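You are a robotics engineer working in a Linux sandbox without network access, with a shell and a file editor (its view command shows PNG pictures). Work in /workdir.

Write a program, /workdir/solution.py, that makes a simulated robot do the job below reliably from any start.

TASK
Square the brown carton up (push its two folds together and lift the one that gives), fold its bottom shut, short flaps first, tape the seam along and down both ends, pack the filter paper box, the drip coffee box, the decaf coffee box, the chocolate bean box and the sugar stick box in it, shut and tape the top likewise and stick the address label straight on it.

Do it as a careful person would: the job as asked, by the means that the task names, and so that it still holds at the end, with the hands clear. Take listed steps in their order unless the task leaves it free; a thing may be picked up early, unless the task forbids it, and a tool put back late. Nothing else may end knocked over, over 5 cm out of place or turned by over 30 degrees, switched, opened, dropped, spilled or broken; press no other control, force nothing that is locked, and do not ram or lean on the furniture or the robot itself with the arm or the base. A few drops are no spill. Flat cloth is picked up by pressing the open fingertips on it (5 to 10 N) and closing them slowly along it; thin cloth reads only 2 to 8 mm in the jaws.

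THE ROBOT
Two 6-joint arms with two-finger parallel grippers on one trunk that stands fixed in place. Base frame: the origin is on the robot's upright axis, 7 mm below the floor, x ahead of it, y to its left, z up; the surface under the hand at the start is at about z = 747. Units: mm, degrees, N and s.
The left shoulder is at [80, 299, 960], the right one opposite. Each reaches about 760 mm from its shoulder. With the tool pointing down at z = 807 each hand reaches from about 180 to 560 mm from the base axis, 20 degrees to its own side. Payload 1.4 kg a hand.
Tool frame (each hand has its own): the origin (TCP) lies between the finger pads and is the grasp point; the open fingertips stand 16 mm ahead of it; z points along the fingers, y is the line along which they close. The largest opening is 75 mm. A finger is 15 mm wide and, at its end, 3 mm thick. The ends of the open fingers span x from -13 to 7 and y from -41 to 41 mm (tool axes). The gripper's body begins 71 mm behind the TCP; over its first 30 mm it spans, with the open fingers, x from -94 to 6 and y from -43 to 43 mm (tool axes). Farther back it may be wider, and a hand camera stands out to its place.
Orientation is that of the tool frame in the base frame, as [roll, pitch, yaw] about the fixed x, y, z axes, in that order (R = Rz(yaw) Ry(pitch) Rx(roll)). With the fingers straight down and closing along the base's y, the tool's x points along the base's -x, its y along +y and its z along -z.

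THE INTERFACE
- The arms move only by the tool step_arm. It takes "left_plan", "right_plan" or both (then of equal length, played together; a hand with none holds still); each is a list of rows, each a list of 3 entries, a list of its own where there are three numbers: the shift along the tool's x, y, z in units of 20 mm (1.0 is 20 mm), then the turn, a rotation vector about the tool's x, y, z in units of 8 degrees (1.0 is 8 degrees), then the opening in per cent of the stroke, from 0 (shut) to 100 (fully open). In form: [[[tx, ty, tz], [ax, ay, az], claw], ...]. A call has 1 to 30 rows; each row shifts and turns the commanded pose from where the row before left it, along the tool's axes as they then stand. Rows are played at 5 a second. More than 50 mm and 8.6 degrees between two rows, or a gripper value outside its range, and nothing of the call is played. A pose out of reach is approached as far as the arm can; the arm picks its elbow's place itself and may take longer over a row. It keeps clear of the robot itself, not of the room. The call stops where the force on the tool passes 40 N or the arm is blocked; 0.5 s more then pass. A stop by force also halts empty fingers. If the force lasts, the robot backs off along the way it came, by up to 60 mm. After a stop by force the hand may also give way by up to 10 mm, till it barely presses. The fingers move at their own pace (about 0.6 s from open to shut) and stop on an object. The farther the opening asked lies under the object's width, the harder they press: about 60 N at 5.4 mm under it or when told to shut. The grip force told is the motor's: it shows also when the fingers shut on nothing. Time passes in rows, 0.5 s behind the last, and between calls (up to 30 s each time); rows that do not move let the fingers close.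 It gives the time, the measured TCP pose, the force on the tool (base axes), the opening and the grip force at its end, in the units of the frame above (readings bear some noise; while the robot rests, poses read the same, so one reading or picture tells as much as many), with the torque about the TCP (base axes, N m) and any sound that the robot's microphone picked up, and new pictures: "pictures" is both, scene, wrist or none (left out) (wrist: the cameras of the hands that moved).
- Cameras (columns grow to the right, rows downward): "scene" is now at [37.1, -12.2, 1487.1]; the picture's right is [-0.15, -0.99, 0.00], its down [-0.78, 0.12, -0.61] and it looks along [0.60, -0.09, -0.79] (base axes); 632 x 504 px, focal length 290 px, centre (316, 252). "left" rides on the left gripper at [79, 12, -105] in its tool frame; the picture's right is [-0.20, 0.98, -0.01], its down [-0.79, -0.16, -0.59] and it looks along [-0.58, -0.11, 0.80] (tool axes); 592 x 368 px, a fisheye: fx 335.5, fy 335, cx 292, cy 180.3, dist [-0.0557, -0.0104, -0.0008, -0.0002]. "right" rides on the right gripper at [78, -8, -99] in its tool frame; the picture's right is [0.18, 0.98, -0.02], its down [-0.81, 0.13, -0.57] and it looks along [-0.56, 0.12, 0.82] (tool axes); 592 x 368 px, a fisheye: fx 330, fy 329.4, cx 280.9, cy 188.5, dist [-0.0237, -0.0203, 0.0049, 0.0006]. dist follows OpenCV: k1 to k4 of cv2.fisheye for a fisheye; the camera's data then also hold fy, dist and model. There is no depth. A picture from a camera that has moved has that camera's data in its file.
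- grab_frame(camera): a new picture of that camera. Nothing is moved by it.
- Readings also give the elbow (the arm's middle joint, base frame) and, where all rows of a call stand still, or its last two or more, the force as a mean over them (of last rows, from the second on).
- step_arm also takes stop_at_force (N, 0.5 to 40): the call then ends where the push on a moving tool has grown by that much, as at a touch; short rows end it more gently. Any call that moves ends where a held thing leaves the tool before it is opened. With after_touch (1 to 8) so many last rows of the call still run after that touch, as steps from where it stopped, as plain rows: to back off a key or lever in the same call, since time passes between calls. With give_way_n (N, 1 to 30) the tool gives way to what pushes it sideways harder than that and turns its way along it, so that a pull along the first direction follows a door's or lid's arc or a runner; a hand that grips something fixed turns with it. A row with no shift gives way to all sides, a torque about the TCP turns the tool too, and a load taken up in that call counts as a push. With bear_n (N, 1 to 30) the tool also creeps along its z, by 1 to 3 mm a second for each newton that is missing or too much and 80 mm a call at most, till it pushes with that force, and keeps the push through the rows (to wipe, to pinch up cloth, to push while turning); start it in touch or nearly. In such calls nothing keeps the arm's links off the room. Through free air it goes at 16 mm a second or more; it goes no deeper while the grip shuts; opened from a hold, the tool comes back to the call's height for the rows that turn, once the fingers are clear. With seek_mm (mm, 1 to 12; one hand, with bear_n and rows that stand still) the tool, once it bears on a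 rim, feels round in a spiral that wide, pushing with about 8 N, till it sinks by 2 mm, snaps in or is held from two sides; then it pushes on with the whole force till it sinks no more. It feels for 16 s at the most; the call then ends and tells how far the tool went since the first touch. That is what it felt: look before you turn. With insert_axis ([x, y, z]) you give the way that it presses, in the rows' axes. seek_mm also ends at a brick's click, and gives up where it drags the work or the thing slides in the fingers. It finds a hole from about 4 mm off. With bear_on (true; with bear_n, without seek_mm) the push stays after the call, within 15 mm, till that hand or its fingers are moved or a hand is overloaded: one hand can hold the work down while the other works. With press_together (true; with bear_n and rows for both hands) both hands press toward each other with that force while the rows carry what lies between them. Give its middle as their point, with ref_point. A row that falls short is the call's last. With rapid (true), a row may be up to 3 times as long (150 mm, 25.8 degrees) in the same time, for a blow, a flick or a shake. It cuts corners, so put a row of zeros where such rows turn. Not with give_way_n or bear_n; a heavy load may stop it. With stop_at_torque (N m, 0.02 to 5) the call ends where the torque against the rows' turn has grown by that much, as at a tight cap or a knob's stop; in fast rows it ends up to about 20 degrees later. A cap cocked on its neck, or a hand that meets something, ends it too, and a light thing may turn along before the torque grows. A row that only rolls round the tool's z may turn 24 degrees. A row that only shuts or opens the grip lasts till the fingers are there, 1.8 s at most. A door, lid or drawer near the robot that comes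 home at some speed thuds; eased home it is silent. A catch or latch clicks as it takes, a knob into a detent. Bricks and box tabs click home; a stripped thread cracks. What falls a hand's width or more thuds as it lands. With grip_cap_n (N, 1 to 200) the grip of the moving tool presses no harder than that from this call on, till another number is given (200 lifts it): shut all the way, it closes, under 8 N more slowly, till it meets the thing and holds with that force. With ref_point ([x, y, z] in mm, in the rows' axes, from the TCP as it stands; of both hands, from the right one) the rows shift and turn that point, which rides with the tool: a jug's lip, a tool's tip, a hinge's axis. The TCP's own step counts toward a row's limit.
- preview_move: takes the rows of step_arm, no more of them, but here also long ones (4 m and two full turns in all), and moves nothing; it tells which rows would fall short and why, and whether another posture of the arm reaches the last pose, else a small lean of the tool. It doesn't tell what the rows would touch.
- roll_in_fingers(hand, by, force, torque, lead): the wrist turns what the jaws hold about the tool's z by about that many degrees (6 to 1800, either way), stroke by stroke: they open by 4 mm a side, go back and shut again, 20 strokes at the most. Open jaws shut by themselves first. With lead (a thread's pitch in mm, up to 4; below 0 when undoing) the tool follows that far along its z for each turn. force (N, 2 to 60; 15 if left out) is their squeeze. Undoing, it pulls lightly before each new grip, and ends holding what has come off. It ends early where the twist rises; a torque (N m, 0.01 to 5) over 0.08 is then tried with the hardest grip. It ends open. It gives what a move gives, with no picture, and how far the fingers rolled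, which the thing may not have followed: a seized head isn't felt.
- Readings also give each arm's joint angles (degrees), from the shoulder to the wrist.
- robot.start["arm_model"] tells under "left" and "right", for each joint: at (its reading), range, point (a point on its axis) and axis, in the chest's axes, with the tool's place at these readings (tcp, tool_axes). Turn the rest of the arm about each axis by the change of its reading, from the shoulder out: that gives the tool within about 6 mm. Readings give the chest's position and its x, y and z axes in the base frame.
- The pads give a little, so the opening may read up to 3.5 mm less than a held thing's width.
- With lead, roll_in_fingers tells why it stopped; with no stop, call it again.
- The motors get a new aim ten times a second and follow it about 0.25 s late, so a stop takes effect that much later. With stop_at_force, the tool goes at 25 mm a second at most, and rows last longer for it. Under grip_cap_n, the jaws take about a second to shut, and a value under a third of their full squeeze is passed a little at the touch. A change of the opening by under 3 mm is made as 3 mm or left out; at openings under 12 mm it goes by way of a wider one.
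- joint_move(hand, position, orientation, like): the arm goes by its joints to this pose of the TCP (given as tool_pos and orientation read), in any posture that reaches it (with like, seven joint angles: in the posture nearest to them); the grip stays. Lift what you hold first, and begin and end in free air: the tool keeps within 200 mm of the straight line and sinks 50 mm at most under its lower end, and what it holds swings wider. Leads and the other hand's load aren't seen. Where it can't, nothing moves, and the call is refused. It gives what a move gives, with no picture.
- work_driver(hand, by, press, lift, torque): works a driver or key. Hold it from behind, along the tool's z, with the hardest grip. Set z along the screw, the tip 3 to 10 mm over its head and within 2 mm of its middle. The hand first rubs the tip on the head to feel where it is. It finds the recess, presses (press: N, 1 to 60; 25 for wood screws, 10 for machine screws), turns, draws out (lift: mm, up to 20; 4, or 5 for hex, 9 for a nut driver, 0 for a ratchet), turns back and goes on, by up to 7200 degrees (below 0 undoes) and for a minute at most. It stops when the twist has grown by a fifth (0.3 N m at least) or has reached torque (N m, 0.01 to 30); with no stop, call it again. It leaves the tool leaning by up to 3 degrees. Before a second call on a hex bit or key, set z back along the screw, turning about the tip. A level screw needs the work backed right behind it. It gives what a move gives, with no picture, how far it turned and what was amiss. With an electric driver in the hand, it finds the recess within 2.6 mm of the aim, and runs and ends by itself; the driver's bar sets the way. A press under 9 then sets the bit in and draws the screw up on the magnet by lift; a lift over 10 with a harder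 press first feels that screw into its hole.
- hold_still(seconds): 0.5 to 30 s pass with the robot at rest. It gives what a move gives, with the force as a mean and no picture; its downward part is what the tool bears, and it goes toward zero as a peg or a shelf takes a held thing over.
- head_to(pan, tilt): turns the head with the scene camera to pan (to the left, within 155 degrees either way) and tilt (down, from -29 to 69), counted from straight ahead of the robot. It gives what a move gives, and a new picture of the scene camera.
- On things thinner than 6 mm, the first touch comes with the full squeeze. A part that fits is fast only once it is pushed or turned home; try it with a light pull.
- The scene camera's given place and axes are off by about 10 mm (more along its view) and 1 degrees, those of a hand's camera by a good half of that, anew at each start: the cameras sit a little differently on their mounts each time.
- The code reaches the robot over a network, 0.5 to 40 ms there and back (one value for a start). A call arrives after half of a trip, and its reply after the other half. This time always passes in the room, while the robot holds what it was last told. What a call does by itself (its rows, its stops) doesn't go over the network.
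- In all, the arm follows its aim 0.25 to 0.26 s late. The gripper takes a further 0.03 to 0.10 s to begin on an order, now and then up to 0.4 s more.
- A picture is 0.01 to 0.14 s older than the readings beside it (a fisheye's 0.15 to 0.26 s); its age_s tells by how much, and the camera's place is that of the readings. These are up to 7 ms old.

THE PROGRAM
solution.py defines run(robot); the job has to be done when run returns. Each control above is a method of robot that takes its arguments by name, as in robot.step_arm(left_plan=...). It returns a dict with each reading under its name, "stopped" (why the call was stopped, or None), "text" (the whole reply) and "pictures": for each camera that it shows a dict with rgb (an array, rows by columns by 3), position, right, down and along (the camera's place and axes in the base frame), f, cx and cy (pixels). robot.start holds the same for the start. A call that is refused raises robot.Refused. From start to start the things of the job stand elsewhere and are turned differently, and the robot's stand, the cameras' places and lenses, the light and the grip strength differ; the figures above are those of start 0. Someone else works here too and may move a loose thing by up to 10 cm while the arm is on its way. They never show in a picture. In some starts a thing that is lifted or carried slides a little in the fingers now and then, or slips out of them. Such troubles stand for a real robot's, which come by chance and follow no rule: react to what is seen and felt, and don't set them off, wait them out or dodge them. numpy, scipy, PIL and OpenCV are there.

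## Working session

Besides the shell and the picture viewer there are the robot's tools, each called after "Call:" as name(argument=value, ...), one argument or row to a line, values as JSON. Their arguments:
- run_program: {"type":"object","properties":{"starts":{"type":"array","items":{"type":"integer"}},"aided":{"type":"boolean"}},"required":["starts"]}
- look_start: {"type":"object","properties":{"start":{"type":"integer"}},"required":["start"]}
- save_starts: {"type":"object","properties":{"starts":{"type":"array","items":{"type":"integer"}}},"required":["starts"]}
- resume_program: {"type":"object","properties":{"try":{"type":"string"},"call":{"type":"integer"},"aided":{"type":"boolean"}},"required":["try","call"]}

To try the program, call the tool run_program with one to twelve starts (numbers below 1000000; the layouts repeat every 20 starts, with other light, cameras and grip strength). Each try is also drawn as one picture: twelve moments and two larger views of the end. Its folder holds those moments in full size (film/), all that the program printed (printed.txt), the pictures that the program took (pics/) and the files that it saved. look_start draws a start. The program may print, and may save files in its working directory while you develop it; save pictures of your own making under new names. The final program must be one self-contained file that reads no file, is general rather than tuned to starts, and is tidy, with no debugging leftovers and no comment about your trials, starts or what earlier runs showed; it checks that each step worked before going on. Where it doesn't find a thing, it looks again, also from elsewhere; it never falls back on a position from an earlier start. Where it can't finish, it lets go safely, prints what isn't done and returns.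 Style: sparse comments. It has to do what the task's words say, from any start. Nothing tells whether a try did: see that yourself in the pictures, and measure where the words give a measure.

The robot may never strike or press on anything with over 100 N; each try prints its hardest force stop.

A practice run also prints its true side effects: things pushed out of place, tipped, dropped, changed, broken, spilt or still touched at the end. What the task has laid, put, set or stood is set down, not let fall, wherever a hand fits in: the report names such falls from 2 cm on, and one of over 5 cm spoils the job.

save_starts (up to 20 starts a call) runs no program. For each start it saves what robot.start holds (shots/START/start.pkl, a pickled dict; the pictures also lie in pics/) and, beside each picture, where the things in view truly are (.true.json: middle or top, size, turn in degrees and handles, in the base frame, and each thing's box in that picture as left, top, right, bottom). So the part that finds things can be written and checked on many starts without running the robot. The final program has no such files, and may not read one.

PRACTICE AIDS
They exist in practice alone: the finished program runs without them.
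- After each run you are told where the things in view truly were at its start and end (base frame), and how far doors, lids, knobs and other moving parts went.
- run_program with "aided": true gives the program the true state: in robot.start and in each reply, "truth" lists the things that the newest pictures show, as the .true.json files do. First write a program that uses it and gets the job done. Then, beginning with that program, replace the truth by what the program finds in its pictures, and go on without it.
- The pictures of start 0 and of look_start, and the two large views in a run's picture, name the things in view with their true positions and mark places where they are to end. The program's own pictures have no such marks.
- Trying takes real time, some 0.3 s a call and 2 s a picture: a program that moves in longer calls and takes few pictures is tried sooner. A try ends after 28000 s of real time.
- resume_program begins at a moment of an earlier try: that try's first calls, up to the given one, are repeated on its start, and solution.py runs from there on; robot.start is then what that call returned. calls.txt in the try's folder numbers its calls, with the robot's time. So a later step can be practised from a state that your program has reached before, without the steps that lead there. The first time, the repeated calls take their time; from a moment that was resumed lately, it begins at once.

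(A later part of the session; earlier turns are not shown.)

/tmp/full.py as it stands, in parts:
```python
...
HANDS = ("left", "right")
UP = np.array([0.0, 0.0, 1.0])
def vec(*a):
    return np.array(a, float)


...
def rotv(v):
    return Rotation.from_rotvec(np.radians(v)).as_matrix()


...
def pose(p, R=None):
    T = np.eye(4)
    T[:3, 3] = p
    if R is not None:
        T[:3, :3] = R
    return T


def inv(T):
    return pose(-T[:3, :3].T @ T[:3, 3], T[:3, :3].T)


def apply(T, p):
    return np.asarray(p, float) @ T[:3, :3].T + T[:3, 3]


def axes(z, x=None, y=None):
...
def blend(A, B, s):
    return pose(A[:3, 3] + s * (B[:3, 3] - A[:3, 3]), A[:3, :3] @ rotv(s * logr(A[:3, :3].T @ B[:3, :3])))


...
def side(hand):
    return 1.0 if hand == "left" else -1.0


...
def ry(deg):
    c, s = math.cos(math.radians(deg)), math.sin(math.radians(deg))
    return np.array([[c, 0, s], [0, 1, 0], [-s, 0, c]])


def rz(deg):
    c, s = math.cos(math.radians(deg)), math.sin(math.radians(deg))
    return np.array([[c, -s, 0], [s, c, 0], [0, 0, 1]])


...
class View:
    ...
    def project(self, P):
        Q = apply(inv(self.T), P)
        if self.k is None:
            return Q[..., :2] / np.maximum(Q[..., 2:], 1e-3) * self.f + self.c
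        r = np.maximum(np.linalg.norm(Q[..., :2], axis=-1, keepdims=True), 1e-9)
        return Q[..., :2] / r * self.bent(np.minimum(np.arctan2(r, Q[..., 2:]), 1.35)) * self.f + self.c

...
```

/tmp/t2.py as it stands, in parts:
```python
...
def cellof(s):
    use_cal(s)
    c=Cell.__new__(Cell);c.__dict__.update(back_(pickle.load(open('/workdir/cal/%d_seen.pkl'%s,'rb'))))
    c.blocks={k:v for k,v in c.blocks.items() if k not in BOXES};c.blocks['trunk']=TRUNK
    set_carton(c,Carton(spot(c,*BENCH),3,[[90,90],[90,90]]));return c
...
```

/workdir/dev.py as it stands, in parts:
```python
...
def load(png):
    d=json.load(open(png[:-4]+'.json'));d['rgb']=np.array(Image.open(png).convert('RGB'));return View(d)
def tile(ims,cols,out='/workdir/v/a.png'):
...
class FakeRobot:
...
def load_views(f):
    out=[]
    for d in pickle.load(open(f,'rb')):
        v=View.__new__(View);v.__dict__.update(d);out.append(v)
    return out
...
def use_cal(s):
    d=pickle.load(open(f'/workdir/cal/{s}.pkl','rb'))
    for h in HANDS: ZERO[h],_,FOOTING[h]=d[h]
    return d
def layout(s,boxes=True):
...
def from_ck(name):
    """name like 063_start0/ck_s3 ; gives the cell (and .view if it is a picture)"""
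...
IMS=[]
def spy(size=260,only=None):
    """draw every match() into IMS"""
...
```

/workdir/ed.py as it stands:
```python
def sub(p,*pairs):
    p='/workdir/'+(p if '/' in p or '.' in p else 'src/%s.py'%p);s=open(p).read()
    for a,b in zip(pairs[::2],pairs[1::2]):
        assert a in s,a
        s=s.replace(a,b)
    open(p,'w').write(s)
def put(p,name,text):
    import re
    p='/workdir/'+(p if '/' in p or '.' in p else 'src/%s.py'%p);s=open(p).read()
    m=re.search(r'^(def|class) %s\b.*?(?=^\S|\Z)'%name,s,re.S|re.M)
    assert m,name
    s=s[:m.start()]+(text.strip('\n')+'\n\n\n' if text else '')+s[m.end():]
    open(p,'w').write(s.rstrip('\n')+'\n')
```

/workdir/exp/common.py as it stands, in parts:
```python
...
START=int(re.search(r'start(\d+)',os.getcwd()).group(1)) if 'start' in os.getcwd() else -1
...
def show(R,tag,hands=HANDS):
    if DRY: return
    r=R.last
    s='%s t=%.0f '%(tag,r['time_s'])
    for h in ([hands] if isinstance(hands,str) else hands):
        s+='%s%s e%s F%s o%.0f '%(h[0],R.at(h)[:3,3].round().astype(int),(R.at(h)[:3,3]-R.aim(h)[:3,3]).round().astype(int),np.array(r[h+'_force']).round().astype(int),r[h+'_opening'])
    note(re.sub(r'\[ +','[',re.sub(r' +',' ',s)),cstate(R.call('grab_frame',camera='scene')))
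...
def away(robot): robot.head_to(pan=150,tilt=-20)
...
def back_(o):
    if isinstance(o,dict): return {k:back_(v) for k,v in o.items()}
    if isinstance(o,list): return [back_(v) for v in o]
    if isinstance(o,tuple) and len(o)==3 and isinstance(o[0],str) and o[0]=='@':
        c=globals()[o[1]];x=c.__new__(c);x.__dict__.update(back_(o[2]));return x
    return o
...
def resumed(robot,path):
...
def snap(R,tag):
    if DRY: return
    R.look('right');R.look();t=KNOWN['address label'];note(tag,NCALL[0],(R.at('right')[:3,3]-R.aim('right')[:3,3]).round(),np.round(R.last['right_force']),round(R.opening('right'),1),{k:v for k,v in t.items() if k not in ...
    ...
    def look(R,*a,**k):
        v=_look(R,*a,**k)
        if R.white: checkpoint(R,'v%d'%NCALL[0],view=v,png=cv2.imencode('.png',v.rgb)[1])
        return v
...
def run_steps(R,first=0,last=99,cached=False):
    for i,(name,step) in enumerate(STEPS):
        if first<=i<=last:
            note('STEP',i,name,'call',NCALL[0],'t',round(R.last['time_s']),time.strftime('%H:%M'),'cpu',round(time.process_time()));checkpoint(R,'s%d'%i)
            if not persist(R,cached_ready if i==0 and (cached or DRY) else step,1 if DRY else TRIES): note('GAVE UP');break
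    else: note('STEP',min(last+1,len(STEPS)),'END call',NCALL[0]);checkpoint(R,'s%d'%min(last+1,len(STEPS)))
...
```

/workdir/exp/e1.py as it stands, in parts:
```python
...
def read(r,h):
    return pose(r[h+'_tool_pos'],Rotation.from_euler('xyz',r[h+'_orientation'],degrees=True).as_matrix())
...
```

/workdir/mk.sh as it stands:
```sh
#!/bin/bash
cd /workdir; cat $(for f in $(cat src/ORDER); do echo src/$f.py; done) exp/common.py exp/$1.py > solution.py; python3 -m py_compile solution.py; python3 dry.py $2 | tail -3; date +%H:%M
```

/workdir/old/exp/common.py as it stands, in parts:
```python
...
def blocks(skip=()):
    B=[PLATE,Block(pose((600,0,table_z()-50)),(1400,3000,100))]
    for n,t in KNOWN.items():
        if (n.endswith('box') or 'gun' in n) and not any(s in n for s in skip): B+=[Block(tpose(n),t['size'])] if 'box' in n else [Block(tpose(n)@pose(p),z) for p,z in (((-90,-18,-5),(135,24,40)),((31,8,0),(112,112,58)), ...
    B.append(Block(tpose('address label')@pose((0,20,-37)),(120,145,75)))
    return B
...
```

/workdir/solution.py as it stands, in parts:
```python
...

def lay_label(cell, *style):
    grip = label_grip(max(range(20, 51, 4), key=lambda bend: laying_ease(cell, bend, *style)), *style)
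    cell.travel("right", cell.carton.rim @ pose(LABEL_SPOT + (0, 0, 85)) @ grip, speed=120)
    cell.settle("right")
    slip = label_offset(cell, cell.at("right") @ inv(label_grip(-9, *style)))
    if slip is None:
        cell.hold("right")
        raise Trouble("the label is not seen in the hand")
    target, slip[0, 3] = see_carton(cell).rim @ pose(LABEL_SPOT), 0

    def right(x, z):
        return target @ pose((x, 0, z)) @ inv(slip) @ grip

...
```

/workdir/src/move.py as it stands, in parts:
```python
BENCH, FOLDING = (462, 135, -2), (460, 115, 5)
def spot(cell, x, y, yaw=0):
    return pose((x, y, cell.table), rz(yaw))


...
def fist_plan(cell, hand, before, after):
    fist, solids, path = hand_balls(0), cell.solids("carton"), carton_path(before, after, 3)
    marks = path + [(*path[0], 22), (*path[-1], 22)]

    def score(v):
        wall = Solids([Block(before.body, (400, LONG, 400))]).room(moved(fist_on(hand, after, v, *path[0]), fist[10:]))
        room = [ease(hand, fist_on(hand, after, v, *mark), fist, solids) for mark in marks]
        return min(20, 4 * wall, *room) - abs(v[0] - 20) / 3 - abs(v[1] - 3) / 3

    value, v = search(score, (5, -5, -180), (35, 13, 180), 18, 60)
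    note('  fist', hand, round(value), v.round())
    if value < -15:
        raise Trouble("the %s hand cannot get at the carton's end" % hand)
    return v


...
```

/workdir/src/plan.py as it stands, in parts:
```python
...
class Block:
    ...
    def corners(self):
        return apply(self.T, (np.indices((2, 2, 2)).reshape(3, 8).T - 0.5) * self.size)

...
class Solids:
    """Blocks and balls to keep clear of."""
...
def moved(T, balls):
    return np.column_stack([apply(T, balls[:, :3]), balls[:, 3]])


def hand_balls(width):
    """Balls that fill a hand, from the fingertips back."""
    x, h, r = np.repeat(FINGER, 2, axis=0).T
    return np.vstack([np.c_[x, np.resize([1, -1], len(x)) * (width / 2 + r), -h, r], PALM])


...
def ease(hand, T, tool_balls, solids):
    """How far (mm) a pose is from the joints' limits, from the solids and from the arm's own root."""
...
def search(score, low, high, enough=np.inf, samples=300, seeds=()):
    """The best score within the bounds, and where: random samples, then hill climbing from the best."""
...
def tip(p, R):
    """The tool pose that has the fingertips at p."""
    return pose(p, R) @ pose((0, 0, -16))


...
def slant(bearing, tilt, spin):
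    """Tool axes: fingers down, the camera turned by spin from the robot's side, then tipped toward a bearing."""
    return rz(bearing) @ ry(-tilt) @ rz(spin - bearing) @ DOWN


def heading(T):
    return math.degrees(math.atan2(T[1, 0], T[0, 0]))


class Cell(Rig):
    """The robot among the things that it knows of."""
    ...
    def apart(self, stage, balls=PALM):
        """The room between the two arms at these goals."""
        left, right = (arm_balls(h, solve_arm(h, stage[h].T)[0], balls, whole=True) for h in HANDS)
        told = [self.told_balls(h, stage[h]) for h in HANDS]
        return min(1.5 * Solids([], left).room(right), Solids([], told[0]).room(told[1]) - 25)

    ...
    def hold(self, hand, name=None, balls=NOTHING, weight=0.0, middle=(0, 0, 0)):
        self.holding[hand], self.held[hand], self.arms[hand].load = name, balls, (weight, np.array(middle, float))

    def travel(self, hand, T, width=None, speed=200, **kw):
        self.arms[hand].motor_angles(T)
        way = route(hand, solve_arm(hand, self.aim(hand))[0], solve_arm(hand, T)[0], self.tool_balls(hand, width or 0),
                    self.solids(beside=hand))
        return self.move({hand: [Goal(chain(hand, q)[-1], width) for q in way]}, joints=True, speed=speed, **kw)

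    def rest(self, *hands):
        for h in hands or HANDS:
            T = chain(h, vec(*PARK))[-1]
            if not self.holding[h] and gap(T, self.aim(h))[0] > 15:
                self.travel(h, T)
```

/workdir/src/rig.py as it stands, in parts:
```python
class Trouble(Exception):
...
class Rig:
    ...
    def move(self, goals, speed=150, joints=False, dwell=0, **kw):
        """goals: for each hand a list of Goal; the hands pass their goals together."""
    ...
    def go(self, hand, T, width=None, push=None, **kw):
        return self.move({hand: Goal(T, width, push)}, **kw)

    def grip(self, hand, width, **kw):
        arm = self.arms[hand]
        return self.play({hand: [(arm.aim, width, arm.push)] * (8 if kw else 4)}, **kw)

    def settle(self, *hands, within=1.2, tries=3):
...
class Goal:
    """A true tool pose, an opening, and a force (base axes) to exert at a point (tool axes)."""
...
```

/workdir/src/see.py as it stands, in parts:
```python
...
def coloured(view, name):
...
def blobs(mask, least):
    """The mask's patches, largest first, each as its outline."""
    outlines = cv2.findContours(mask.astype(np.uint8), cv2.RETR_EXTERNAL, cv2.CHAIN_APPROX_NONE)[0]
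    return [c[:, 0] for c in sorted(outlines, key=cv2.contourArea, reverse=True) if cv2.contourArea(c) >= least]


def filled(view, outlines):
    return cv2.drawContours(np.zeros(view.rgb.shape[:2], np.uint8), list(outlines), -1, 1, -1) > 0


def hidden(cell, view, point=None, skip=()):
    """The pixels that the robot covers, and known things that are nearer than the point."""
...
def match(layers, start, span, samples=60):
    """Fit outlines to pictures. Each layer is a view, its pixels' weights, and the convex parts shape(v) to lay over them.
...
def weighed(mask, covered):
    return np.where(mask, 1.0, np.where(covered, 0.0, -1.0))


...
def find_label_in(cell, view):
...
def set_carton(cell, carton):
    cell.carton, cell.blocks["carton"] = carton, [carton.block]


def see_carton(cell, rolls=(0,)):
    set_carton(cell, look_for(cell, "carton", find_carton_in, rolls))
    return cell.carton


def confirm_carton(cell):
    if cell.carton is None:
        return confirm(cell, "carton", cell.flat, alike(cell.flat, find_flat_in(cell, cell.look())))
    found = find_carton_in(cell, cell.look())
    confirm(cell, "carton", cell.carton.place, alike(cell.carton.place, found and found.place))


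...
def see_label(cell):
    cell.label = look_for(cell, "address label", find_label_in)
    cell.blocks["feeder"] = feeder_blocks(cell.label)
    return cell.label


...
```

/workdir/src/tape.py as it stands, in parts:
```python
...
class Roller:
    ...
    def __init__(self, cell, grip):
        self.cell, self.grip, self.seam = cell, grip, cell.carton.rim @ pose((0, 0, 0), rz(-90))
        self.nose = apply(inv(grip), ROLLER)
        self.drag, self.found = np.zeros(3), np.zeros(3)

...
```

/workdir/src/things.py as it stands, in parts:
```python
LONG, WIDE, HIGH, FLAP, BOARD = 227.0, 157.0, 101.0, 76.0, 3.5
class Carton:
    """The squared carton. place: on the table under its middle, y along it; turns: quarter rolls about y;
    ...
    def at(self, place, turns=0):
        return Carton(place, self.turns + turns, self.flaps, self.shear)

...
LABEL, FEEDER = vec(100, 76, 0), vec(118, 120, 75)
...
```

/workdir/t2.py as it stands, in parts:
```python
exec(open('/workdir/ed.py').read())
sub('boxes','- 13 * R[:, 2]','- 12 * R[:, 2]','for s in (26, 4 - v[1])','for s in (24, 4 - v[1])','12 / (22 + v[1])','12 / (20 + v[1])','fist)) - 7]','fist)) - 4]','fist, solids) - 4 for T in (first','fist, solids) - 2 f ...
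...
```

View /workdir/v/a.png

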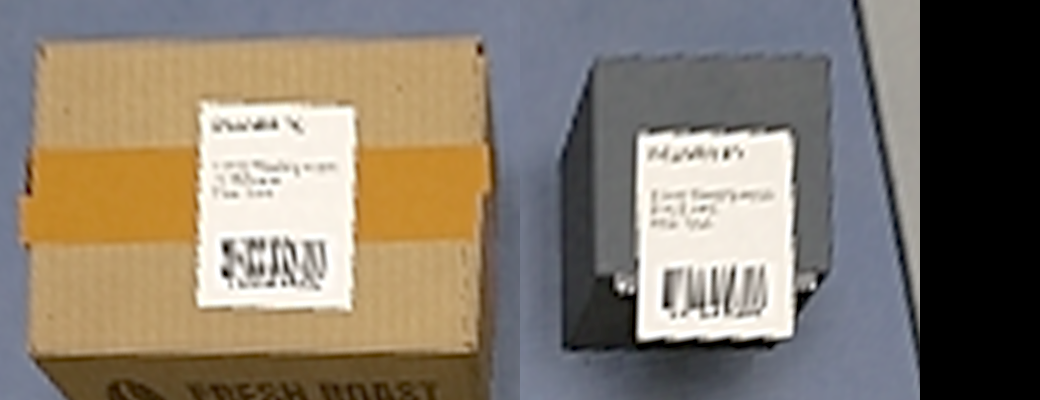

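```bash
cd /workdir && cat > src/label.py <<'E'


# On the near flap and along the seam, as the instruction sheet shows.
LABEL_SPOT = vec(-24, 0, 0)


def label_target(carton, turn):
    return carton.rim @ pose(LABEL_SPOT, rz(math.copysign(90, turn)))


def label_grip(bend, skew, flip, twist=0):
    """The hand on the label's near edge, one finger above it and one below; the edge is bent up as the hand slopes."""
    R = rotv((twist, bend, 0)) @ rz(skew) @ axes((1, 0, 0), x=(0, math.copysign(1, flip), 0))
    return pose((7 - LABEL[0] / 2, -30 * math.sin(math.radians(skew)), 0), R) @ pose((0, 0, -9))


def peeling_way(label, bend, skew, flip, twist):
    return [label @ pose(p) @ label_grip(bend, skew, flip, twist) for p in (-28 * rz(skew)[:, 0], (0, 0, 0), (-3, 0, 25), (0, 0, 100))]


def laying_way(target, bend, skew, flip):
    """From above the lid down onto it, and the way off the label."""
    marks = (0, 0, 85), (18, 0, 68), (6, 0, 30), (0, 0, 5), 12 * UP - 35 * rz(skew / 2)[:, 0]
    return [target @ pose(p) @ label_grip(bend, skew, flip) for p in marks]


def laying_ease(cell, bend, skew, flip, turn):
    balls, solids = hand_balls(12), cell.solids("carton")
    room = [ease("right", T, balls, solids) for T in laying_way(label_target(cell.carton, turn), bend, skew, flip)]
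    return min(20, *room) - abs(bend - 28) / 5


def label_plan(cell):
    balls, solids = hand_balls(24)[8:], Solids(cell.solids("feeder").blocks + cell.blocks["feeder"][:1])

    def score(v):
        room = [ease("right", T, balls, solids) for T in peeling_way(cell.label, *v[:4])]
        strain = np.abs(v[:4] - (20, 0, 0, 0)) @ (0.1, 0.06, 0, 0.15) + 3 * max(math.hypot(v[0], v[3]) - 42, 0)
        return min(laying_ease(cell, v[4], *v[[1, 2, 5]]) - 10, *room) - strain - 3 * (v[5] < 0)

    seeds = [(20, skew, flip, -skew / 4, 28, np.sign(50 - skew)) for skew in (-55, -25, 0, 30, 70) for flip in (-1, 1)]
    value, v = search(score, (0, -75, -1, -25, 20, -1), (42, 80, 1, 25, 50, 1), 9.8, 300, seeds)
    note('label plan', round(value), v)
    cell.label_style = v[[1, 2, 5]]
    return peeling_way(cell.label, *v[:4])


def take_label(cell):
    see_label(cell)
    see_carton(cell)
    way = label_plan(cell)
    cell.travel("right", way[0], 24)
    cell.settle("right")
    cell.go("right", way[1], speed=30)
    cell.settle("right")
    cell.grip("right", 0, grip_cap_n=25)
    cell.hold("right", "label", np.array([[0, 0, 60, 60]]))
    cell.move({"right": way[2:]}, speed=30)
    snap(cell, 'off')


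def label_offset(cell, expected, sag=0.01):
    """How the label lies shifted and turned from where it is expected."""
    def outline(v):
        return [Block(expected @ pose((v[0] - 43, v[1], 0), rz(v[2]) @ ry(v[3])) @ pose((43, 0, 0)), LABEL).corners()]

    view = cell.look()
    v, quality, _ = match([(view, weighed(filled(view, blobs(coloured(view, "sheet"), 100)), hidden(cell, view)), outline)],
                          np.zeros(4), (25, 25, 25, sag))
    note('  held label', v, round(quality, 2))
    return pose((*v[:2], 0), rz(v[2])) if quality > 0.6 else None


def pinning_hand(cell, target, beside):
    """How the left hand stands to press on the label, clear of the right one."""
    balls, solids = hand_balls(0), cell.solids("carton")

    def score(v):
        stages = [{"left": Goal(tip(apply(target, (x, 0, z)), slant(*v)), push=-force * UP), "right": Goal(T)}
                  for T in beside for x, z, force in ((-15, 0, 9), (-15, 0, 0), (-15, 40, 0), (42, 40, 0))]
        room = [min(cell.apart(s, balls), ease("left", s["left"].T, balls, solids)) for s in stages]
        return min(20, *room) - v[1] / 10

    value, v = search(score, (-180, 0, -180), (30, 45, 180), 19, 200)
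    note('pin', round(value), v)
    return slant(*v)


def lay_label(cell, skew, flip, turn):
    bend = max(range(20, 51, 4), key=lambda bend: laying_ease(cell, bend, skew, flip, turn))
    cell.travel("right", laying_way(label_target(cell.carton, turn), bend, skew, flip)[0], speed=120)
    cell.settle("right")
    slip = label_offset(cell, cell.at("right") @ inv(label_grip(-9, skew, flip)), 10)
    snap(cell, 'over')
    if slip is None:
        cell.hold("right")
        raise Trouble("the label is not seen in the hand")
    target, slip[0, 3] = label_target(see_carton(cell), turn), 0
    way = laying_way(target @ inv(slip), bend, skew, flip)
    pinning = pinning_hand(cell, target, way[3:])

    def left(x, z=0, force=0):
        return Goal(tip(apply(target, (x, 0, z)), pinning), 0, -force * UP)

    cell.go("right", way[1], speed=40)
    cell.settle("right")
    cell.move({"right": way[2:4]}, speed=30)
    cell.settle("right", within=2)
    snap(cell, 'laid')
    cell.hold("right")
    cell.label_laid = True
    try:
        cell.travel("left", left(30, 40).T, 0)
        cell.move({"left": [left(x, *a) for x in (35, 12, -12) for a in ((12,), (0,), (0, 9), (0, 9), (0,), (12,))][:-2]}, speed=40, dwell=2)
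        snap(cell, 'pinned')
    finally:
        cell.grip("right", 12)
        cell.go("right", way[4], speed=20)
    snap(cell, 'away')
    cell.move({"left": [left(-12), left(-12, 12), left(30, 40)]}, speed=40)
    cell.rest()


def label_on_lid(cell):
    found = label_offset(cell, label_target(see_carton(cell), 1))
    if found is None:
        raise Trouble("the label is not seen on the carton")
    return found


def rub_label(cell):
    place = label_on_lid(cell)
    target = label_target(cell.carton, 1) @ place

    def dab(x, z=0, force=0):
        return Goal(target @ tip((x, 0, z), slant(-115, 12, 180)), 44, -force * UP)

    cell.travel("left", dab(0, 20).T, 44)
    cell.move({"left": [dab(x, *a) for x in (0, 20, 39, -20, -39) for a in ((12,), (0,), (0, 9), (0, 9), (0,), (12,))]}, speed=50)
    cell.rest()
    snap(cell, 'done')


def stick_label(cell):
    if not cell.label_laid:
        if not cell.holding["right"]:
            take_label(cell)
        lay_label(cell, *cell.label_style)
    rub_label(cell)
    if abs(heading(label_on_lid(cell))) > 8:
        raise Trouble("the label does not lie straight on the carton")
E
cat > /tmp/t8.py <<'E'
exec(open('/tmp/t2.py').read().split('for s in (0,1')[0])
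note=lambda *a:print(*a,end=' ')
for s in map(int,sys.argv[1:]):
    cell=cellof(s);Rig.__init__(cell,FakeRobot(s));print(s,end=' ')
    label_plan(cell);skew,flip,turn=cell.label_style
    bend = max(range(20, 51, 4), key=lambda bend: laying_ease(cell, bend, skew, flip, turn))
    target=label_target(cell.carton,turn);pinning_hand(cell,target,laying_way(target,bend,skew,flip)[3:])
    print('rub',round(min(ease('left',label_target(cell.carton,1)@tip((x,0,0),slant(-115,12,180)),hand_balls(44),cell.solids('carton')) for x in (-39,39))))
E
(python3 /tmp/t8.py 0 1 2 3 4 5 6 7 8 9 > /tmp/o1 & python3 /tmp/t8.py 10 11 12 13 14 15 16 17 18 > /tmp/o2; wait; cat /tmp/o1 /tmp/o2) | sed 's/  */ /g; s/\[ /[/g'
```

```text
0 label plan 8 [33.8 1. 0.8 0. 28.4 1. ] pin 19 [-58.5 8.7 9.4] rub 99
1 label plan 5 [40. 0.5 0.2 12.8 29.7 0.2] pin 20 [-154.4 3.4 12.3] rub 99
2 label plan 10 [20.1 6.4 0.3 0.2 28.1 0.2] pin 19 [-74.3 7.8 52. ] rub 99
3 label plan 10 [20. 0. 1. 0. 28. 1.] pin 19 [-58.5 8.7 9.4] rub 99
4 label plan -32 [41.2 20.5 0.1 8. 22.1 0.8] pin 19 [-62.9 0.5 76.7] rub 99
5 label plan 9 [33.4 -0.2 0.1 -0. 28. 1. ] pin 19 [-124.1 7.3 26.8] rub 99
6 label plan 1 [41. -46.7 -0.9 8.9 42.4 0.2] pin 20 [-150. 0.6 -23.8] rub 99
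7 label plan 8 [20.1 -26.9 -1. 0. 28. 0.6] pin 19 [-109.4 6.8 -17.9] rub 99
8 label plan 6 [38.3 -27.8 -0.9 -0.1 28.1 0.7] pin 20 [-150. 0.6 -23.8] rub 99
9 label plan 10 [20. 0. 1. 0. 28. 1.] pin 19 [-58.5 8.7 9.4] rub 99
10 label plan 9 [19.9 9.3 1. -0.1 27.9 0.9] pin 19 [-66.1 8.8 61.9] rub 99
11 label plan 10 [20. 0. 1. 0. 28. 1.] pin 19 [-124.1 7.3 26.8] rub 99
12 label plan -16 [42. 1.1 0.6 0.6 34.6 0.7] pin 20 [-154.4 3.4 12.3] rub 99
13 label plan 6 [40.5 -7.1 0.4 8.7 28.1 0.6] pin 20 [-154.4 3.4 12.3] rub 99
14 label plan 9 [30.4 -0.1 0.5 -0.2 28. 0.7] pin 19 [-58.5 8.7 9.4] rub 99
15 label plan 9 [33.4 0.1 0.7 -0.2 28. 1. ] pin 19 [-58.5 8.7 9.4] rub 99
16 label plan 10 [20. 0. 1. 0. 28. 1.] pin 19 [-58.5 8.7 9.4] rub 99
17 label plan 9 [20. -13.3 -0.8 -0. 28. 0.7] pin 20 [-150. 0.6 -23.8] rub 99
18 label plan -19 [41. -6.7 0.2 9. 24.6 0.4] pin 19 [-58.5 8.7 9.4] rub 99
```

```bash
cd /workdir && cat > /tmp/t9.py <<'E'
exec(open('/tmp/t2.py').read().split('for s in (0,1')[0])
SK=list(range(-90,91,15));print('skew',SK)
cell=cellof(4)
for where in (BENCH,(430,40,0),(440,0,-20)):
  set_carton(cell,Carton(spot(cell,*where),3,[[90,90],[90,90]]))
  for turn in (1,-1):
    for flip in (-1,1):
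        print(where,turn,flip,[max(-99,round(max(laying_ease(cell,b,sk,flip,turn) for b in range(20,51,4)))) for sk in SK])
for s in (4,12,18,6,1):
  cell=cellof(s);balls, solids = hand_balls(24)[8:], Solids(cell.solids("feeder").blocks + cell.blocks["feeder"][:1])
  for flip in (-1,1):
    print(s,flip,[max(-99,round(max(min(ease("right", T, balls, solids) for T in peeling_way(cell.label,b,sk,flip,t)) for b in range(0,43,6) for t in range(-25,26,5) if math.hypot(b,t)<43))) for sk in SK])
E
python3 /tmp/t9.py | tr -d ','
```

```text
skew [-90 -75 -60 -45 -30 -15 0 15 30 45 60 75 90]
(462 135 -2) 1 -1 [-24 -28 -17 17 20 19 0 -99 -99 -99 -99 -99 -99]
(462 135 -2) 1 1 [-31 -5 18 20 20 20 20 20 -99 -99 -99 -99 -99]
(462 135 -2) -1 -1 [-99 -99 -99 -99 -99 -99 -99 -99 -99 -99 -99 -99 -21]
(462 135 -2) -1 1 [-99 -99 -99 -99 -99 -99 -99 -99 -99 -99 -99 -99 -23]
(430 40 0) 1 -1 [-99 -61 -36 -1 7 4 -99 -99 -99 -99 -99 -99 -99]
(430 40 0) 1 1 [-99 -22 16 20 20 20 20 20 -99 -99 -99 -99 -99]
(430 40 0) -1 -1 [-99 -99 -99 -99 -99 -99 -99 -99 -99 -99 -99 -2 -49]
(430 40 0) -1 1 [-99 -99 -99 -99 -99 -99 -99 -99 -99 -99 -99 -99 -99]
(440 0 -20) 1 -1 [-99 -44 -27 -11 18 19 18 -99 -99 -99 -99 -99 -99]
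(440 0 -20) 1 1 [-99 -26 9 18 20 20 20 20 20 -99 -99 -99 -99]
(440 0 -20) -1 -1 [-99 -99 -99 -99 -99 -99 -99 -99 -99 -99 -99 -99 -99]
(440 0 -20) -1 1 [-99 -99 -99 -99 -99 -99 -99 -99 -99 -99 -99 -99 -99]
4 -1 [-21 -30 -29 -34 -99 -99 -99 -72 -54 -34 -23 -99 -99]
4 1 [-28 -56 -99 -99 -99 -99 -40 -29 -27 -25 -4 -99 -99]
12 -1 [-3 3 -5 -15 -15 -99 -99 -99 -99 -2 18 -99 -99]
12 1 [-99 -17 -99 -99 -99 -99 -13 -18 -7 12 11 -99 -99]
18 -1 [-4 -8 -22 -23 -99 -99 -99 -40 -15 -6 9 -99 -99]
18 1 [3 -8 -99 -99 -99 -99 -24 -26 -17 11 11 -99 -99]
6 -1 [-99 2 9 3 -12 -16 -99 -99 -99 -30 -16 -5 -99]
6 1 [-99 11 2 -35 -99 -99 -99 -13 -13 -13 3 6 -99]
1 -1 [-1 6 6 -1 -99 -99 -99 -99 -26 12 4 -99 -99]
1 1 [3 -24 -99 -99 -99 -99 8 0 0 14 8 -99 -99]
```

```bash
cd /workdir && cat > /tmp/t9.py <<'E'
exec(open('/tmp/t2.py').read().split('for s in (0,1')[0])
SK=(45,55,62,68)
exec(open('src/move.py').read().replace('(5, -5, -180), (35, 13, 180), 18, 60','(-15, -5, -180), (40, 13, 180), 18, 60').replace('value < -15','False'))
note=lambda *a:print(*a[2:],end=' ')
cell=cellof(4);before=cell.carton
for where in ((462,135,-35),(462,135,-45),(462,135,-55),(440,135,-45),(420,135,-40),(440,70,-45),(480,100,-50),(440,200,-45),(420,200,-35)):
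  set_carton(cell,Carton(spot(cell,*where),3,[[90,90],[90,90]]));print(where,end=' ')
  for h in HANDS: fist_plan(cell,h,before,cell.carton)
  print([max(-99,round(max(laying_ease(cell,b,sk,flip,1) for b in range(20,51,4)))) for flip in (-1,1) for sk in SK])
E
python3 /tmp/t9.py | tr -d ',' | sed 's/  */ /g'
```

```text
(462 135 -35) -117 [ 40. 13. 177.] 5 [ -5. 13. -115.] [12 -99 -99 -99 20 18 -99 -99]
(462 135 -45) -142 [40. 13. 11.] -16 [ 40. 13. -176.] [20 20 3 -99 20 20 20 13]
(462 135 -55) -152 [ 40. 13. -56.] -17 [ 20. 13. -171.] [20 20 20 20 20 20 20 20]
(440 135 -45) -142 [40. 13. 24.] -22 [ 24. 13. -180.] [20 20 16 -99 20 20 20 20]
(420 135 -40) -129 [40. 13. 8.] -24 [ 21. 13. 179.] [20 18 -99 -99 20 20 20 7]
(440 70 -45) -123 [ 40. 13. -177.] -24 [ 25. 13. 179.] [20 -99 -99 -99 19 13 17 5]
(480 100 -50) -146 [ 40. 13. -86.] -12 [ 40. 13. 177.] [20 20 13 -99 20 20 20 20]
(440 200 -45) -150 [40. 13. 15.] -11 [ -2. 10. -113.] [20 20 20 20 20 20 20 18]
(420 200 -35) -131 [ 40. 8. -95.] 4 [ -7. 13. -115.] [20 18 -99 -99 20 20 3 -99]
```

```bash
cd /workdir && cat > /tmp/e.py <<'E'
exec(open('/workdir/ed.py').read())
put('label','laying_ease','''def laying_ease(cell, carton, bend, *style):
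    balls, solids = hand_balls(12), cell.solids("carton")
    return min([20] + [ease("right", T, balls, solids) for T in laying_way(carton.rim @ LABEL_SPOT, bend, *style)]) - abs(bend - 28) / 5
''')
put('label','label_plan','''def label_plan(cell, carton):
    balls, solids = hand_balls(24)[8:], Solids(cell.solids("feeder").blocks + cell.blocks["feeder"][:1])

    def score(v):
        room = [ease("right", T, balls, solids) for T in peeling_way(cell.label, *v[:4])]
        strain = np.abs(v[:4] - (20, 0, 0, 0)) @ (0.1, 0.06, 0, 0.15) + 3 * max(math.hypot(v[0], v[3]) - 40, 0)
        return min(laying_ease(cell, carton, v[4], *v[1:3]) - 10, *room) - strain

    seeds = [(18, skew, flip, -skew / 4, 28) for skew in (-55, -25, 0, 30, 60) for flip in (-1, 1)]
    return search(score, (0, -70, -1, -25, 20), (40, 70, 1, 25, 50), 9.8, 200, seeds)


def swivel_carton(cell, after):
    """Turns the shut carton clockwise on the spot, with fingertips near opposite corners."""
    fist, solids, body = hand_balls(0), cell.solids("carton"), Solids([cell.carton.block])
    places = [blend(cell.carton.place, after.place, s) for s in np.linspace(0, 1, 7)]
    marks = [(places[0], 22, 0)] + [(P, 3, 1.5) for P in places] + [(places[-1], 22, 0)]

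    def way(s, v):
        return [Goal(P @ tip((52 * s, s * (LONG / 2 + off), 80), slant(*v)), 0, -s * force * P[:3, 1]) for P, off, force in marks]

    def score(hand, v):
        goals = way(side(hand), v)
        return min(5 * body.room(moved(goals[1].T, fist[8:])), *(ease(hand, g.T, fist, solids) for g in goals[::2]))

    ways = {h: way(side(h), search(lambda v: score(h, v), (-180, 0, -180), (180, 65, 180), 20)[1]) for h in HANDS}
    for h in HANDS:
        cell.travel(h, ways[h][0].T, 0)
    confirm_carton(cell)
    cell.settle(*HANDS)
    cell.move(ways, speed=40)
    show(cell, 'swivelled')
    set_carton(cell, after)
    cell.rest()
''')
sub('label','''LABEL_SPOT = vec(-24, 0, 0)


def label_target(carton, turn):
    return carton.rim @ pose(LABEL_SPOT, rz(math.copysign(90, turn)))
''','''LABEL_SPOT = pose((-24, 0, 0), rz(90))
''','''    see_carton(cell)
    way = label_plan(cell)
''','''    value, v = label_plan(cell, see_carton(cell))
    turned = cell.carton.at(spot(cell, *cell.carton.place[:2, 3], -50))
    if value < 3 and heading(cell.carton.place) > -45 and label_plan(cell, turned)[0] > value + 3:
        swivel_carton(cell, turned)
        value, v = label_plan(cell, see_carton(cell))
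    note('label plan', round(value), v)
    way, cell.label_style = peeling_way(cell.label, *v[:4]), v[1:3]
''','''def lay_label(cell, skew, flip, turn):
    bend = max(range(20, 51, 4), key=lambda bend: laying_ease(cell, bend, skew, flip, turn))
    cell.travel("right", laying_way(label_target(cell.carton, turn), bend, skew, flip)[0], speed=120)''','''def lay_label(cell, *style):
    bend = max(range(20, 51, 4), key=lambda bend: laying_ease(cell, cell.carton, bend, *style))
    cell.travel("right", laying_way(cell.carton.rim @ LABEL_SPOT, bend, *style)[0], speed=120)''',
'label_grip(-9, skew, flip)','label_grip(-9, *style)','label_target(see_carton(cell), turn), 0','see_carton(cell).rim @ LABEL_SPOT, 0',
'inv(slip), bend, skew, flip)','inv(slip), bend, *style)','label_target(see_carton(cell), 1)','see_carton(cell).rim @ LABEL_SPOT',
'label_target(cell.carton, 1) @ place','cell.carton.rim @ LABEL_SPOT @ place')
E
python3 /tmp/e.py
cat > exp/x1.py <<'E'
def run(robot):
    cell,_=resumed(robot,'/workdir/runs/075_start%d/ck_s10.pkl'%START)
    try: run_steps(cell,10,10)
    except Exception: note('CRASH',traceback.format_exc()[-900:])
    away(robot)
TRIES=2
E
./mk.sh x1 4; ./lg d 4
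```

```text
GAVE UP
Trouble: the left hand cannot reach [447. 154. 869.].
dry ok
08:47
STEP 10 stick the label on call 779 t 0 08:47 cpu 1
label plan -5 [19.8 70 0.9 -25 31.2]
pin 20 [-62.9 0.5 76.7]
TROUBLE the left hand cannot reach [447 154 869] stick_label:2368 rub_label:2357 travel:827 motor_angles:256
GAVE UP
```

```bash
cd /workdir && cat > /tmp/e.py <<'E'
exec(open('/workdir/ed.py').read())
sub('label','slant(-115, 12, 180)','slant(-100, 12, 180 * (heading(target) > 65))')
E
python3 /tmp/e.py; ./mk.sh x1 4; ./lg d 4
```

```text
STEP 11 END call 805
STEP 11 END call 805
dry ok
08:48
STEP 10 stick the label on call 779 t 0 08:47 cpu 1
label plan -5 [19.8 70 0.9 -25 31.2]
pin 20 [-62.9 0.5 76.7]
STEP 11 END call 805
```

Call:
resume_program(
  try="075_start4",
  call=779,
  aided=true,
)

```text
start 4: the program ran to its end; ended at 1566 s after 36 calls; force stops 1, the hardest at 40 N; side effects: mo filters on the floor; mo filters was dropped, not set down; picture: runs/077_start4/film.png
truly, at the start (base frame, mm): brown carton middle [341.0, 190.0, 732.0], turned -76.0 degrees; filter paper box middle [581.0, 535.0, 745.0], turned -145.0 degrees; brown carton inside top [297.0, 180.0, 809.0], turned -76.0 degrees; drip coffee box middle [589.0, 383.0, 751.0], turned 47.0 degrees; decaf coffee box middle [331.0, 420.0, 751.0], turned 13.0 degrees; chocolate bean box middle [456.0, 446.0, 748.0], turned -18.0 degrees; sugar stick box middle [461.0, 378.0, 746.0], turned 176.0 degrees; address label middle [306.0, -327.0, 806.0], turned -80.0 degrees; brown carton back bottom flap middle [291.0, 23.0, 742.0], turned to 0.0 degrees (shut 90.0, open 0.0); brown carton back wall middle [377.0, 45.0, 742.0], turned to 178.0 degrees (shut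 90.0, open 0.0); brown carton front bottom flap middle [254.0, 169.0, 732.0], turned to 0.0 degrees (shut 90.0, open 0.0); brown carton back top flap middle [463.0, 66.0, 742.0], turned to 0.0 degrees (shut 90.0, open 0.0); brown carton left bottom flap middle [250.0, 204.0, 739.0], turned to 0.0 degrees (shut 90.0, open 0.0); brown carton left wall middle [332.0, 224.0, 739.0], turned to 2.0 degrees (shut 90.0, open 0.0); red tape gun middle [466.0, -151.0, 760.0], turned -11.0 degrees; brown carton front top flap middle [427.0, 212.0, 732.0], turned to 0.0 degrees (shut 90.0, open 0.0)
truly, at the end (base frame, mm): brown carton middle [619.0, 661.0, 844.0], turned 53.0 degrees; drip coffee box middle [402.0, 71.0, 751.0], turned -82.0 degrees; decaf coffee box middle [457.0, 772.0, 751.0], turned -10.0 degrees; chocolate bean box middle [475.0, 178.0, 748.0], turned -91.0 degrees; address label middle [306.0, -327.0, 806.0], turned -80.0 degrees; brown carton back top flap middle [456.0, 590.0, 844.0], turned to -1.3 degrees (shut 90.0, open 0.0); label feeder middle [338.0, -322.0, 768.0], turned -80.0 degrees; brown carton right top flap middle [508.0, 654.0, 957.0], turned to -1.0 degrees (shut 90.0, open 0.0); roast sample tin middle [417.0, -635.0, 762.0], turned -89.0 degrees; brown carton back wall middle [528.0, 538.0, 844.0], turned to 87.6 degrees (shut 90.0, open 0.0); brown carton right wall middle [576.0, 603.0, 956.0], turned to 92.4 degrees (shut 90.0, open 0.0); roast sample tin middle [418.0, -710.0, 762.0], turned -89.0 degrees; brown carton back bottom flap middle [591.0, 538.0, 843.0], turned to 90.4 degrees (shut 90.0, open 0.0); brown carton left top flap middle [502.0, 646.0, 734.0], turned to 3.0 degrees (shut 90.0, open 0.0); riser knob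 middle [507.0, -629.0, 740.0], turned -89.0 degrees; roast sample tin middle [419.0, -785.0, 762.0], turned -89.0 degrees
truly, parts that move: brown carton back bottom flap turns from 90 (shut) to 0 (open) degrees: 0 at the start, -0.8 to 90.6 on the way, 90.4 at the end; brown carton back wall turns from 90 (shut) to 0 (open) degrees: 178 at the start, 45 to 178 on the way, 87.6 at the end; brown carton front bottom flap turns from 90 (shut) to 0 (open) degrees: 0 at the start, -3 to 90.6 on the way, 90.5 at the end; brown carton back top flap turns from 90 (shut) to 0 (open) degrees: 0 at the start, -1.4 to 1.5 on the way, -1.3 at the end; brown carton left bottom flap turns from 90 (shut) to 0 (open) degrees: 0 at the start, 0 to 166.9 on the way, 96.7 at the end; brown carton left wall turns from 90 (shut) to 0 (open) degrees: 2 at the start, 2 to 118.6 on the way, 92.4 at the end; brown carton front top flap turns from 90 (shut) to 0 (open) degrees: 0 at the start, -0.9 to 1.9 on the way, 0.9 at the end; brown carton left top flap turns from 90 (shut) to 0 (open) degrees: 0 at the start, -2 to 3 on the way, 3 at the end
  return _methods._mean(a, axis=axis, dtype=dtype,
  ret = ret.dtype.type(ret / rcount)
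Trouble: the carton is nowhere to be seen.
Trouble: the carton is nowhere to be seen.
```

```bash
cd /workdir && W=190 ./lg 077 4
```

```text
STEP 10 stick the label on call 779 t 1499 09:07 cpu 1
TROUBLE the carton is nowhere to be seen stick_label:2366 take_label:2264 see_carton:2586 see_carton:1261
TROUBLE the carton is nowhere to be seen stick_label:2366 take_label:2264 see_carton:2586 see_carton:1261
GAVE UP
```

```bash
cd /workdir; ls -d runs/*_start19 runs/*_start5 runs/*_start10 | paste -s; ls runs/0[67]*_start19/ck_v* | paste -s | cut -c1-400; grep -n "^SURVEY" -A4 src/calib.py
```

```text
runs/014_start5	runs/015_start10	runs/015_start19	runs/059_start5

3:SURVEY = [(-6, 10, 98, 74, 62, -47), (3, -15, 111, 70, 89, -76), (10, 38, 70, 80, 88, -90), (38, 30, 84, 60, 115, -40),
4-          (30, 4, 125, 23, 68, -38), (29, 24, 98, 36, 112, 16), (43, 42, 57, 72, 101, 66), (44, 32, 82, 47, 98, 94),
5-          (18, 10, 92, 66, 66, 60), (13, -5, 108, 68, 105, 73), (12, -4, 130, 24, 95, 2)]
6-PARK = (-50, -5, 105, 72, 90, 0)
7-FINGERTIPS = np.array([[4.6, -39.1, 16], [4.6, 39.3, 16]])ls: cannot access 'runs/0[67]*_start19/ck_v*': No such file or directory
```

```bash
cd /workdir && grep -l "_seen" *.py /tmp/*.py exp/*.py 2>/dev/null | paste -s; ls cal | grep -v "^[0-9]*\(_truth.json\|_seen.pkl\|.pkl\)$" | paste -s | cut -c1-300; ls runs/015_start19 | paste -s; ls runs/015_start19/pics | grep "scene.png" | paste -s
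```

```text
mkseen.py	solution.py	t1.py	/tmp/full.py	/tmp/t1.py	/tmp/t2.py	exp/common.py
0_fitted.pkl	0_marker_dry.pkl	0_views.pkl	10_fitted.pkl	10_views.pkl	11_fitted.pkl	11_views.pkl	12_fitted.pkl	12_views.pkl	13_fitted.pkl	13_views.pkl	14_fitted.pkl	14_views.pkl	15_fitted.pkl	15_marker.pkl	15_marker_dry.pkl	15_views.pkl	16_fitted.pkl	16_views.pkl	17_fitted.pkl	17_views.pkl	18_fitted.
calls.txt	film	film.png	log.txt	pics	printed.txt	solution.py
000_scene.png	003_scene.png	004_scene.png	005_scene.png	006_scene.png	007_scene.png	008_scene.png	065_scene.png	066_scene.png	067_scene.png	068_scene.png
```

```bash
cd /workdir && cat mkseen.py | cut -c1-200; python3 - <<'E'
exec(open('/workdir/dev.py').read())
IM=[]
for s in (19,5,10,12,6):
    f=sorted(glob.glob(f'runs/01[45]_start{s}/pics/*scene.png'))[-4]
    IM.append(np.array(Image.open(f).convert('RGB'))[150:400,380:632])
tile(IM,5)
E
```

```text
exec(open('/workdir/dev.py').read())
from_ck('');note=lambda *a:0
for s in range(20):
    d=use_cal(s);V=load_views(f'cal/{s}_fitted.pkl');t=layout(s)
    c=Cell(FakeRobot(s));c.white={k:white_balance([v for v in V if v.camera==k]) for k in HANDS+('scene',)}
    for v in V: v.white=c.white[v.camera]
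    v=V[-1];find_table(c,v,d['points']);find_sheet(c,v);glances=lambda c:V[::-1];c.rest=lambda:0
    find_things(c)
    pickle.dump(flat_({k:c.__dict__[k] for k in 'table edges blocks flat gun_home label white card_light'.split()}),open(f'cal/{s}_seen.pkl','wb'))
    print(s,[b.corners()[:,0].min().round() for b in c.blocks.get('sheet',[])],end=' ');note=print;c.carton=Carton(spot(c,*BENCH),3,[[90]*2]*2);[c.blocks.pop(n) for n in BOXES];label_plan(c);note=lamb
```

View /workdir/v/a.png

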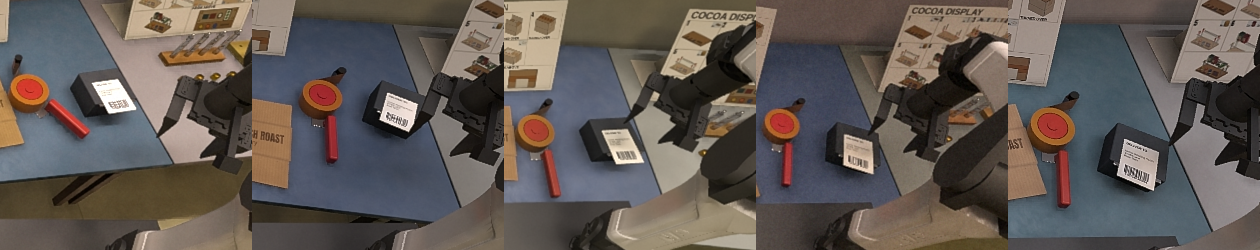

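```bash
cd /workdir && cat > /tmp/t10.py <<'E'
exec(open('/workdir/dev.py').read())
from_ck('');note=vnote=lambda *a:0
spy(130)
out=[];SH=[]
for s in range(20):
    d=use_cal(s);V=load_views(f'cal/{s}_fitted.pkl');t=layout(s)
    c=Cell(FakeRobot(s));c.__dict__.update(back_(pickle.load(open('/workdir/cal/%d_seen.pkl'%s,'rb'))))
    c.white={k:(tuple(w)+(0.27,))[:4] for k,w in c.white.items()}
    v=V[-1];v.white=c.white[v.camera];IMS.clear()
    L=find_label_in(c,v);k=t.K['address label'];T=pose(k['centre'],rz(k['yaw']+90))
    e=None if L is None else np.r_[(inv(T)@L)[:2,3],heading(inv(T)@L)].round().astype(int)
    print(s,e,end='; ')
    if e is None or abs(e[2])>2 or abs(e[:2]).max()>6: SH+=IMS
tile(SH,8)
E
python3 /tmp/t10.py
```

```text
0 [-2 -2  0]; 1 [-3 -3 -1]; 2 [-6 -5 -1]; 3 [-7 -6 -1]; 4 [-4  0  1]; 5 [-3  1  0]; 6 [-2 -3  0]; 7 [-2 -3  1]; 8 [-1 -4 -1]; 9 [-4 -1  0]; 10 [-1  0  1]; 11 [-2 -4  0]; 12 [ 0 -4  0]; 13 [-4 -3  0]; 14 [-3 -2  0]; 15 [-2 -1  1]; 16 [-9 -6  0]; 17 [-2 -3 -1]; 18 [-2 -2 -1]; 19 None; 
```

View /workdir/v/a.png

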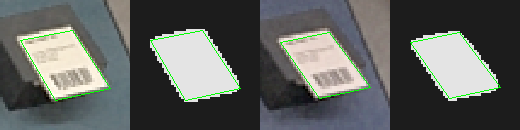

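```bash
cd /workdir && cat > /tmp/t11.py <<'E'
exec(open('/workdir/dev.py').read())
from_ck('');IM=[]
for s in (19,10,5):
    d=use_cal(s);V=load_views(f'cal/{s}_fitted.pkl');t=layout(s)
    c=Cell(FakeRobot(s));c.__dict__.update(back_(pickle.load(open('/workdir/cal/%d_seen.pkl'%s,'rb'))))
    v=V[-1];v.white=c.white[v.camera];m=coloured(v,'label');p=v.project(vec(*t.K['address label']['centre'])).astype(int)
    print(v.light[p[1]-3,p[0]-20:p[0]+40:3].round(1));print(np.abs(v.tint)[p[1]-3,p[0]-20:p[0]+40:3].round(2))
    for a in (v.rgb,(m*255).astype(np.uint8)): IM.append(cv2.resize(a[p[1]-40:p[1]+40,p[0]-40:p[0]+40],None,fx=2.5,fy=2.5,interpolation=cv2.INTER_NEAREST))
tile(IM,6)
E
python3 /tmp/t11.py
```

```text
[0.9 0.8 1.9 2.3 2.2 2.3 2.2 2.4 2.4 2.4 2.4 2.4 1.  0.7 1.2 1.6 1.6 1.6 1.6 1.6]
[0.2 0.1 0.2 0.2 0.1 0.1 0.1 0.2 0.2 0.2 0.2 0.2 0.1 0.2 0.1 0.1 0.1 0.1 0.1 0.1]
[0.6 0.6 1.9 1.6 1.6 1.5 1.6 1.8 1.9 1.9 2.  1.  0.6 0.6 1.3 1.4 1.4 1.5 1.  0.9]
[0.2 0.1 0.1 0.  0.  0.  0.  0.  0.  0.  0.  0.  0.1 0.2 0.1 0.1 0.1 0.1 0.1 0.1]
[0.7 1.4 2.6 2.6 2.6 2.3 2.3 2.5 2.4 2.3 2.6 2.7 2.7 0.7 0.7 0.7 0.7 0.7 0.7 0.6]
[0.1 0.1 0.1 0.1 0.1 0.1 0.  0.1 0.  0.  0.1 0.1 0.1 0.1 0.1 0.1 0.1 0.1 0.1 0.1]
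```

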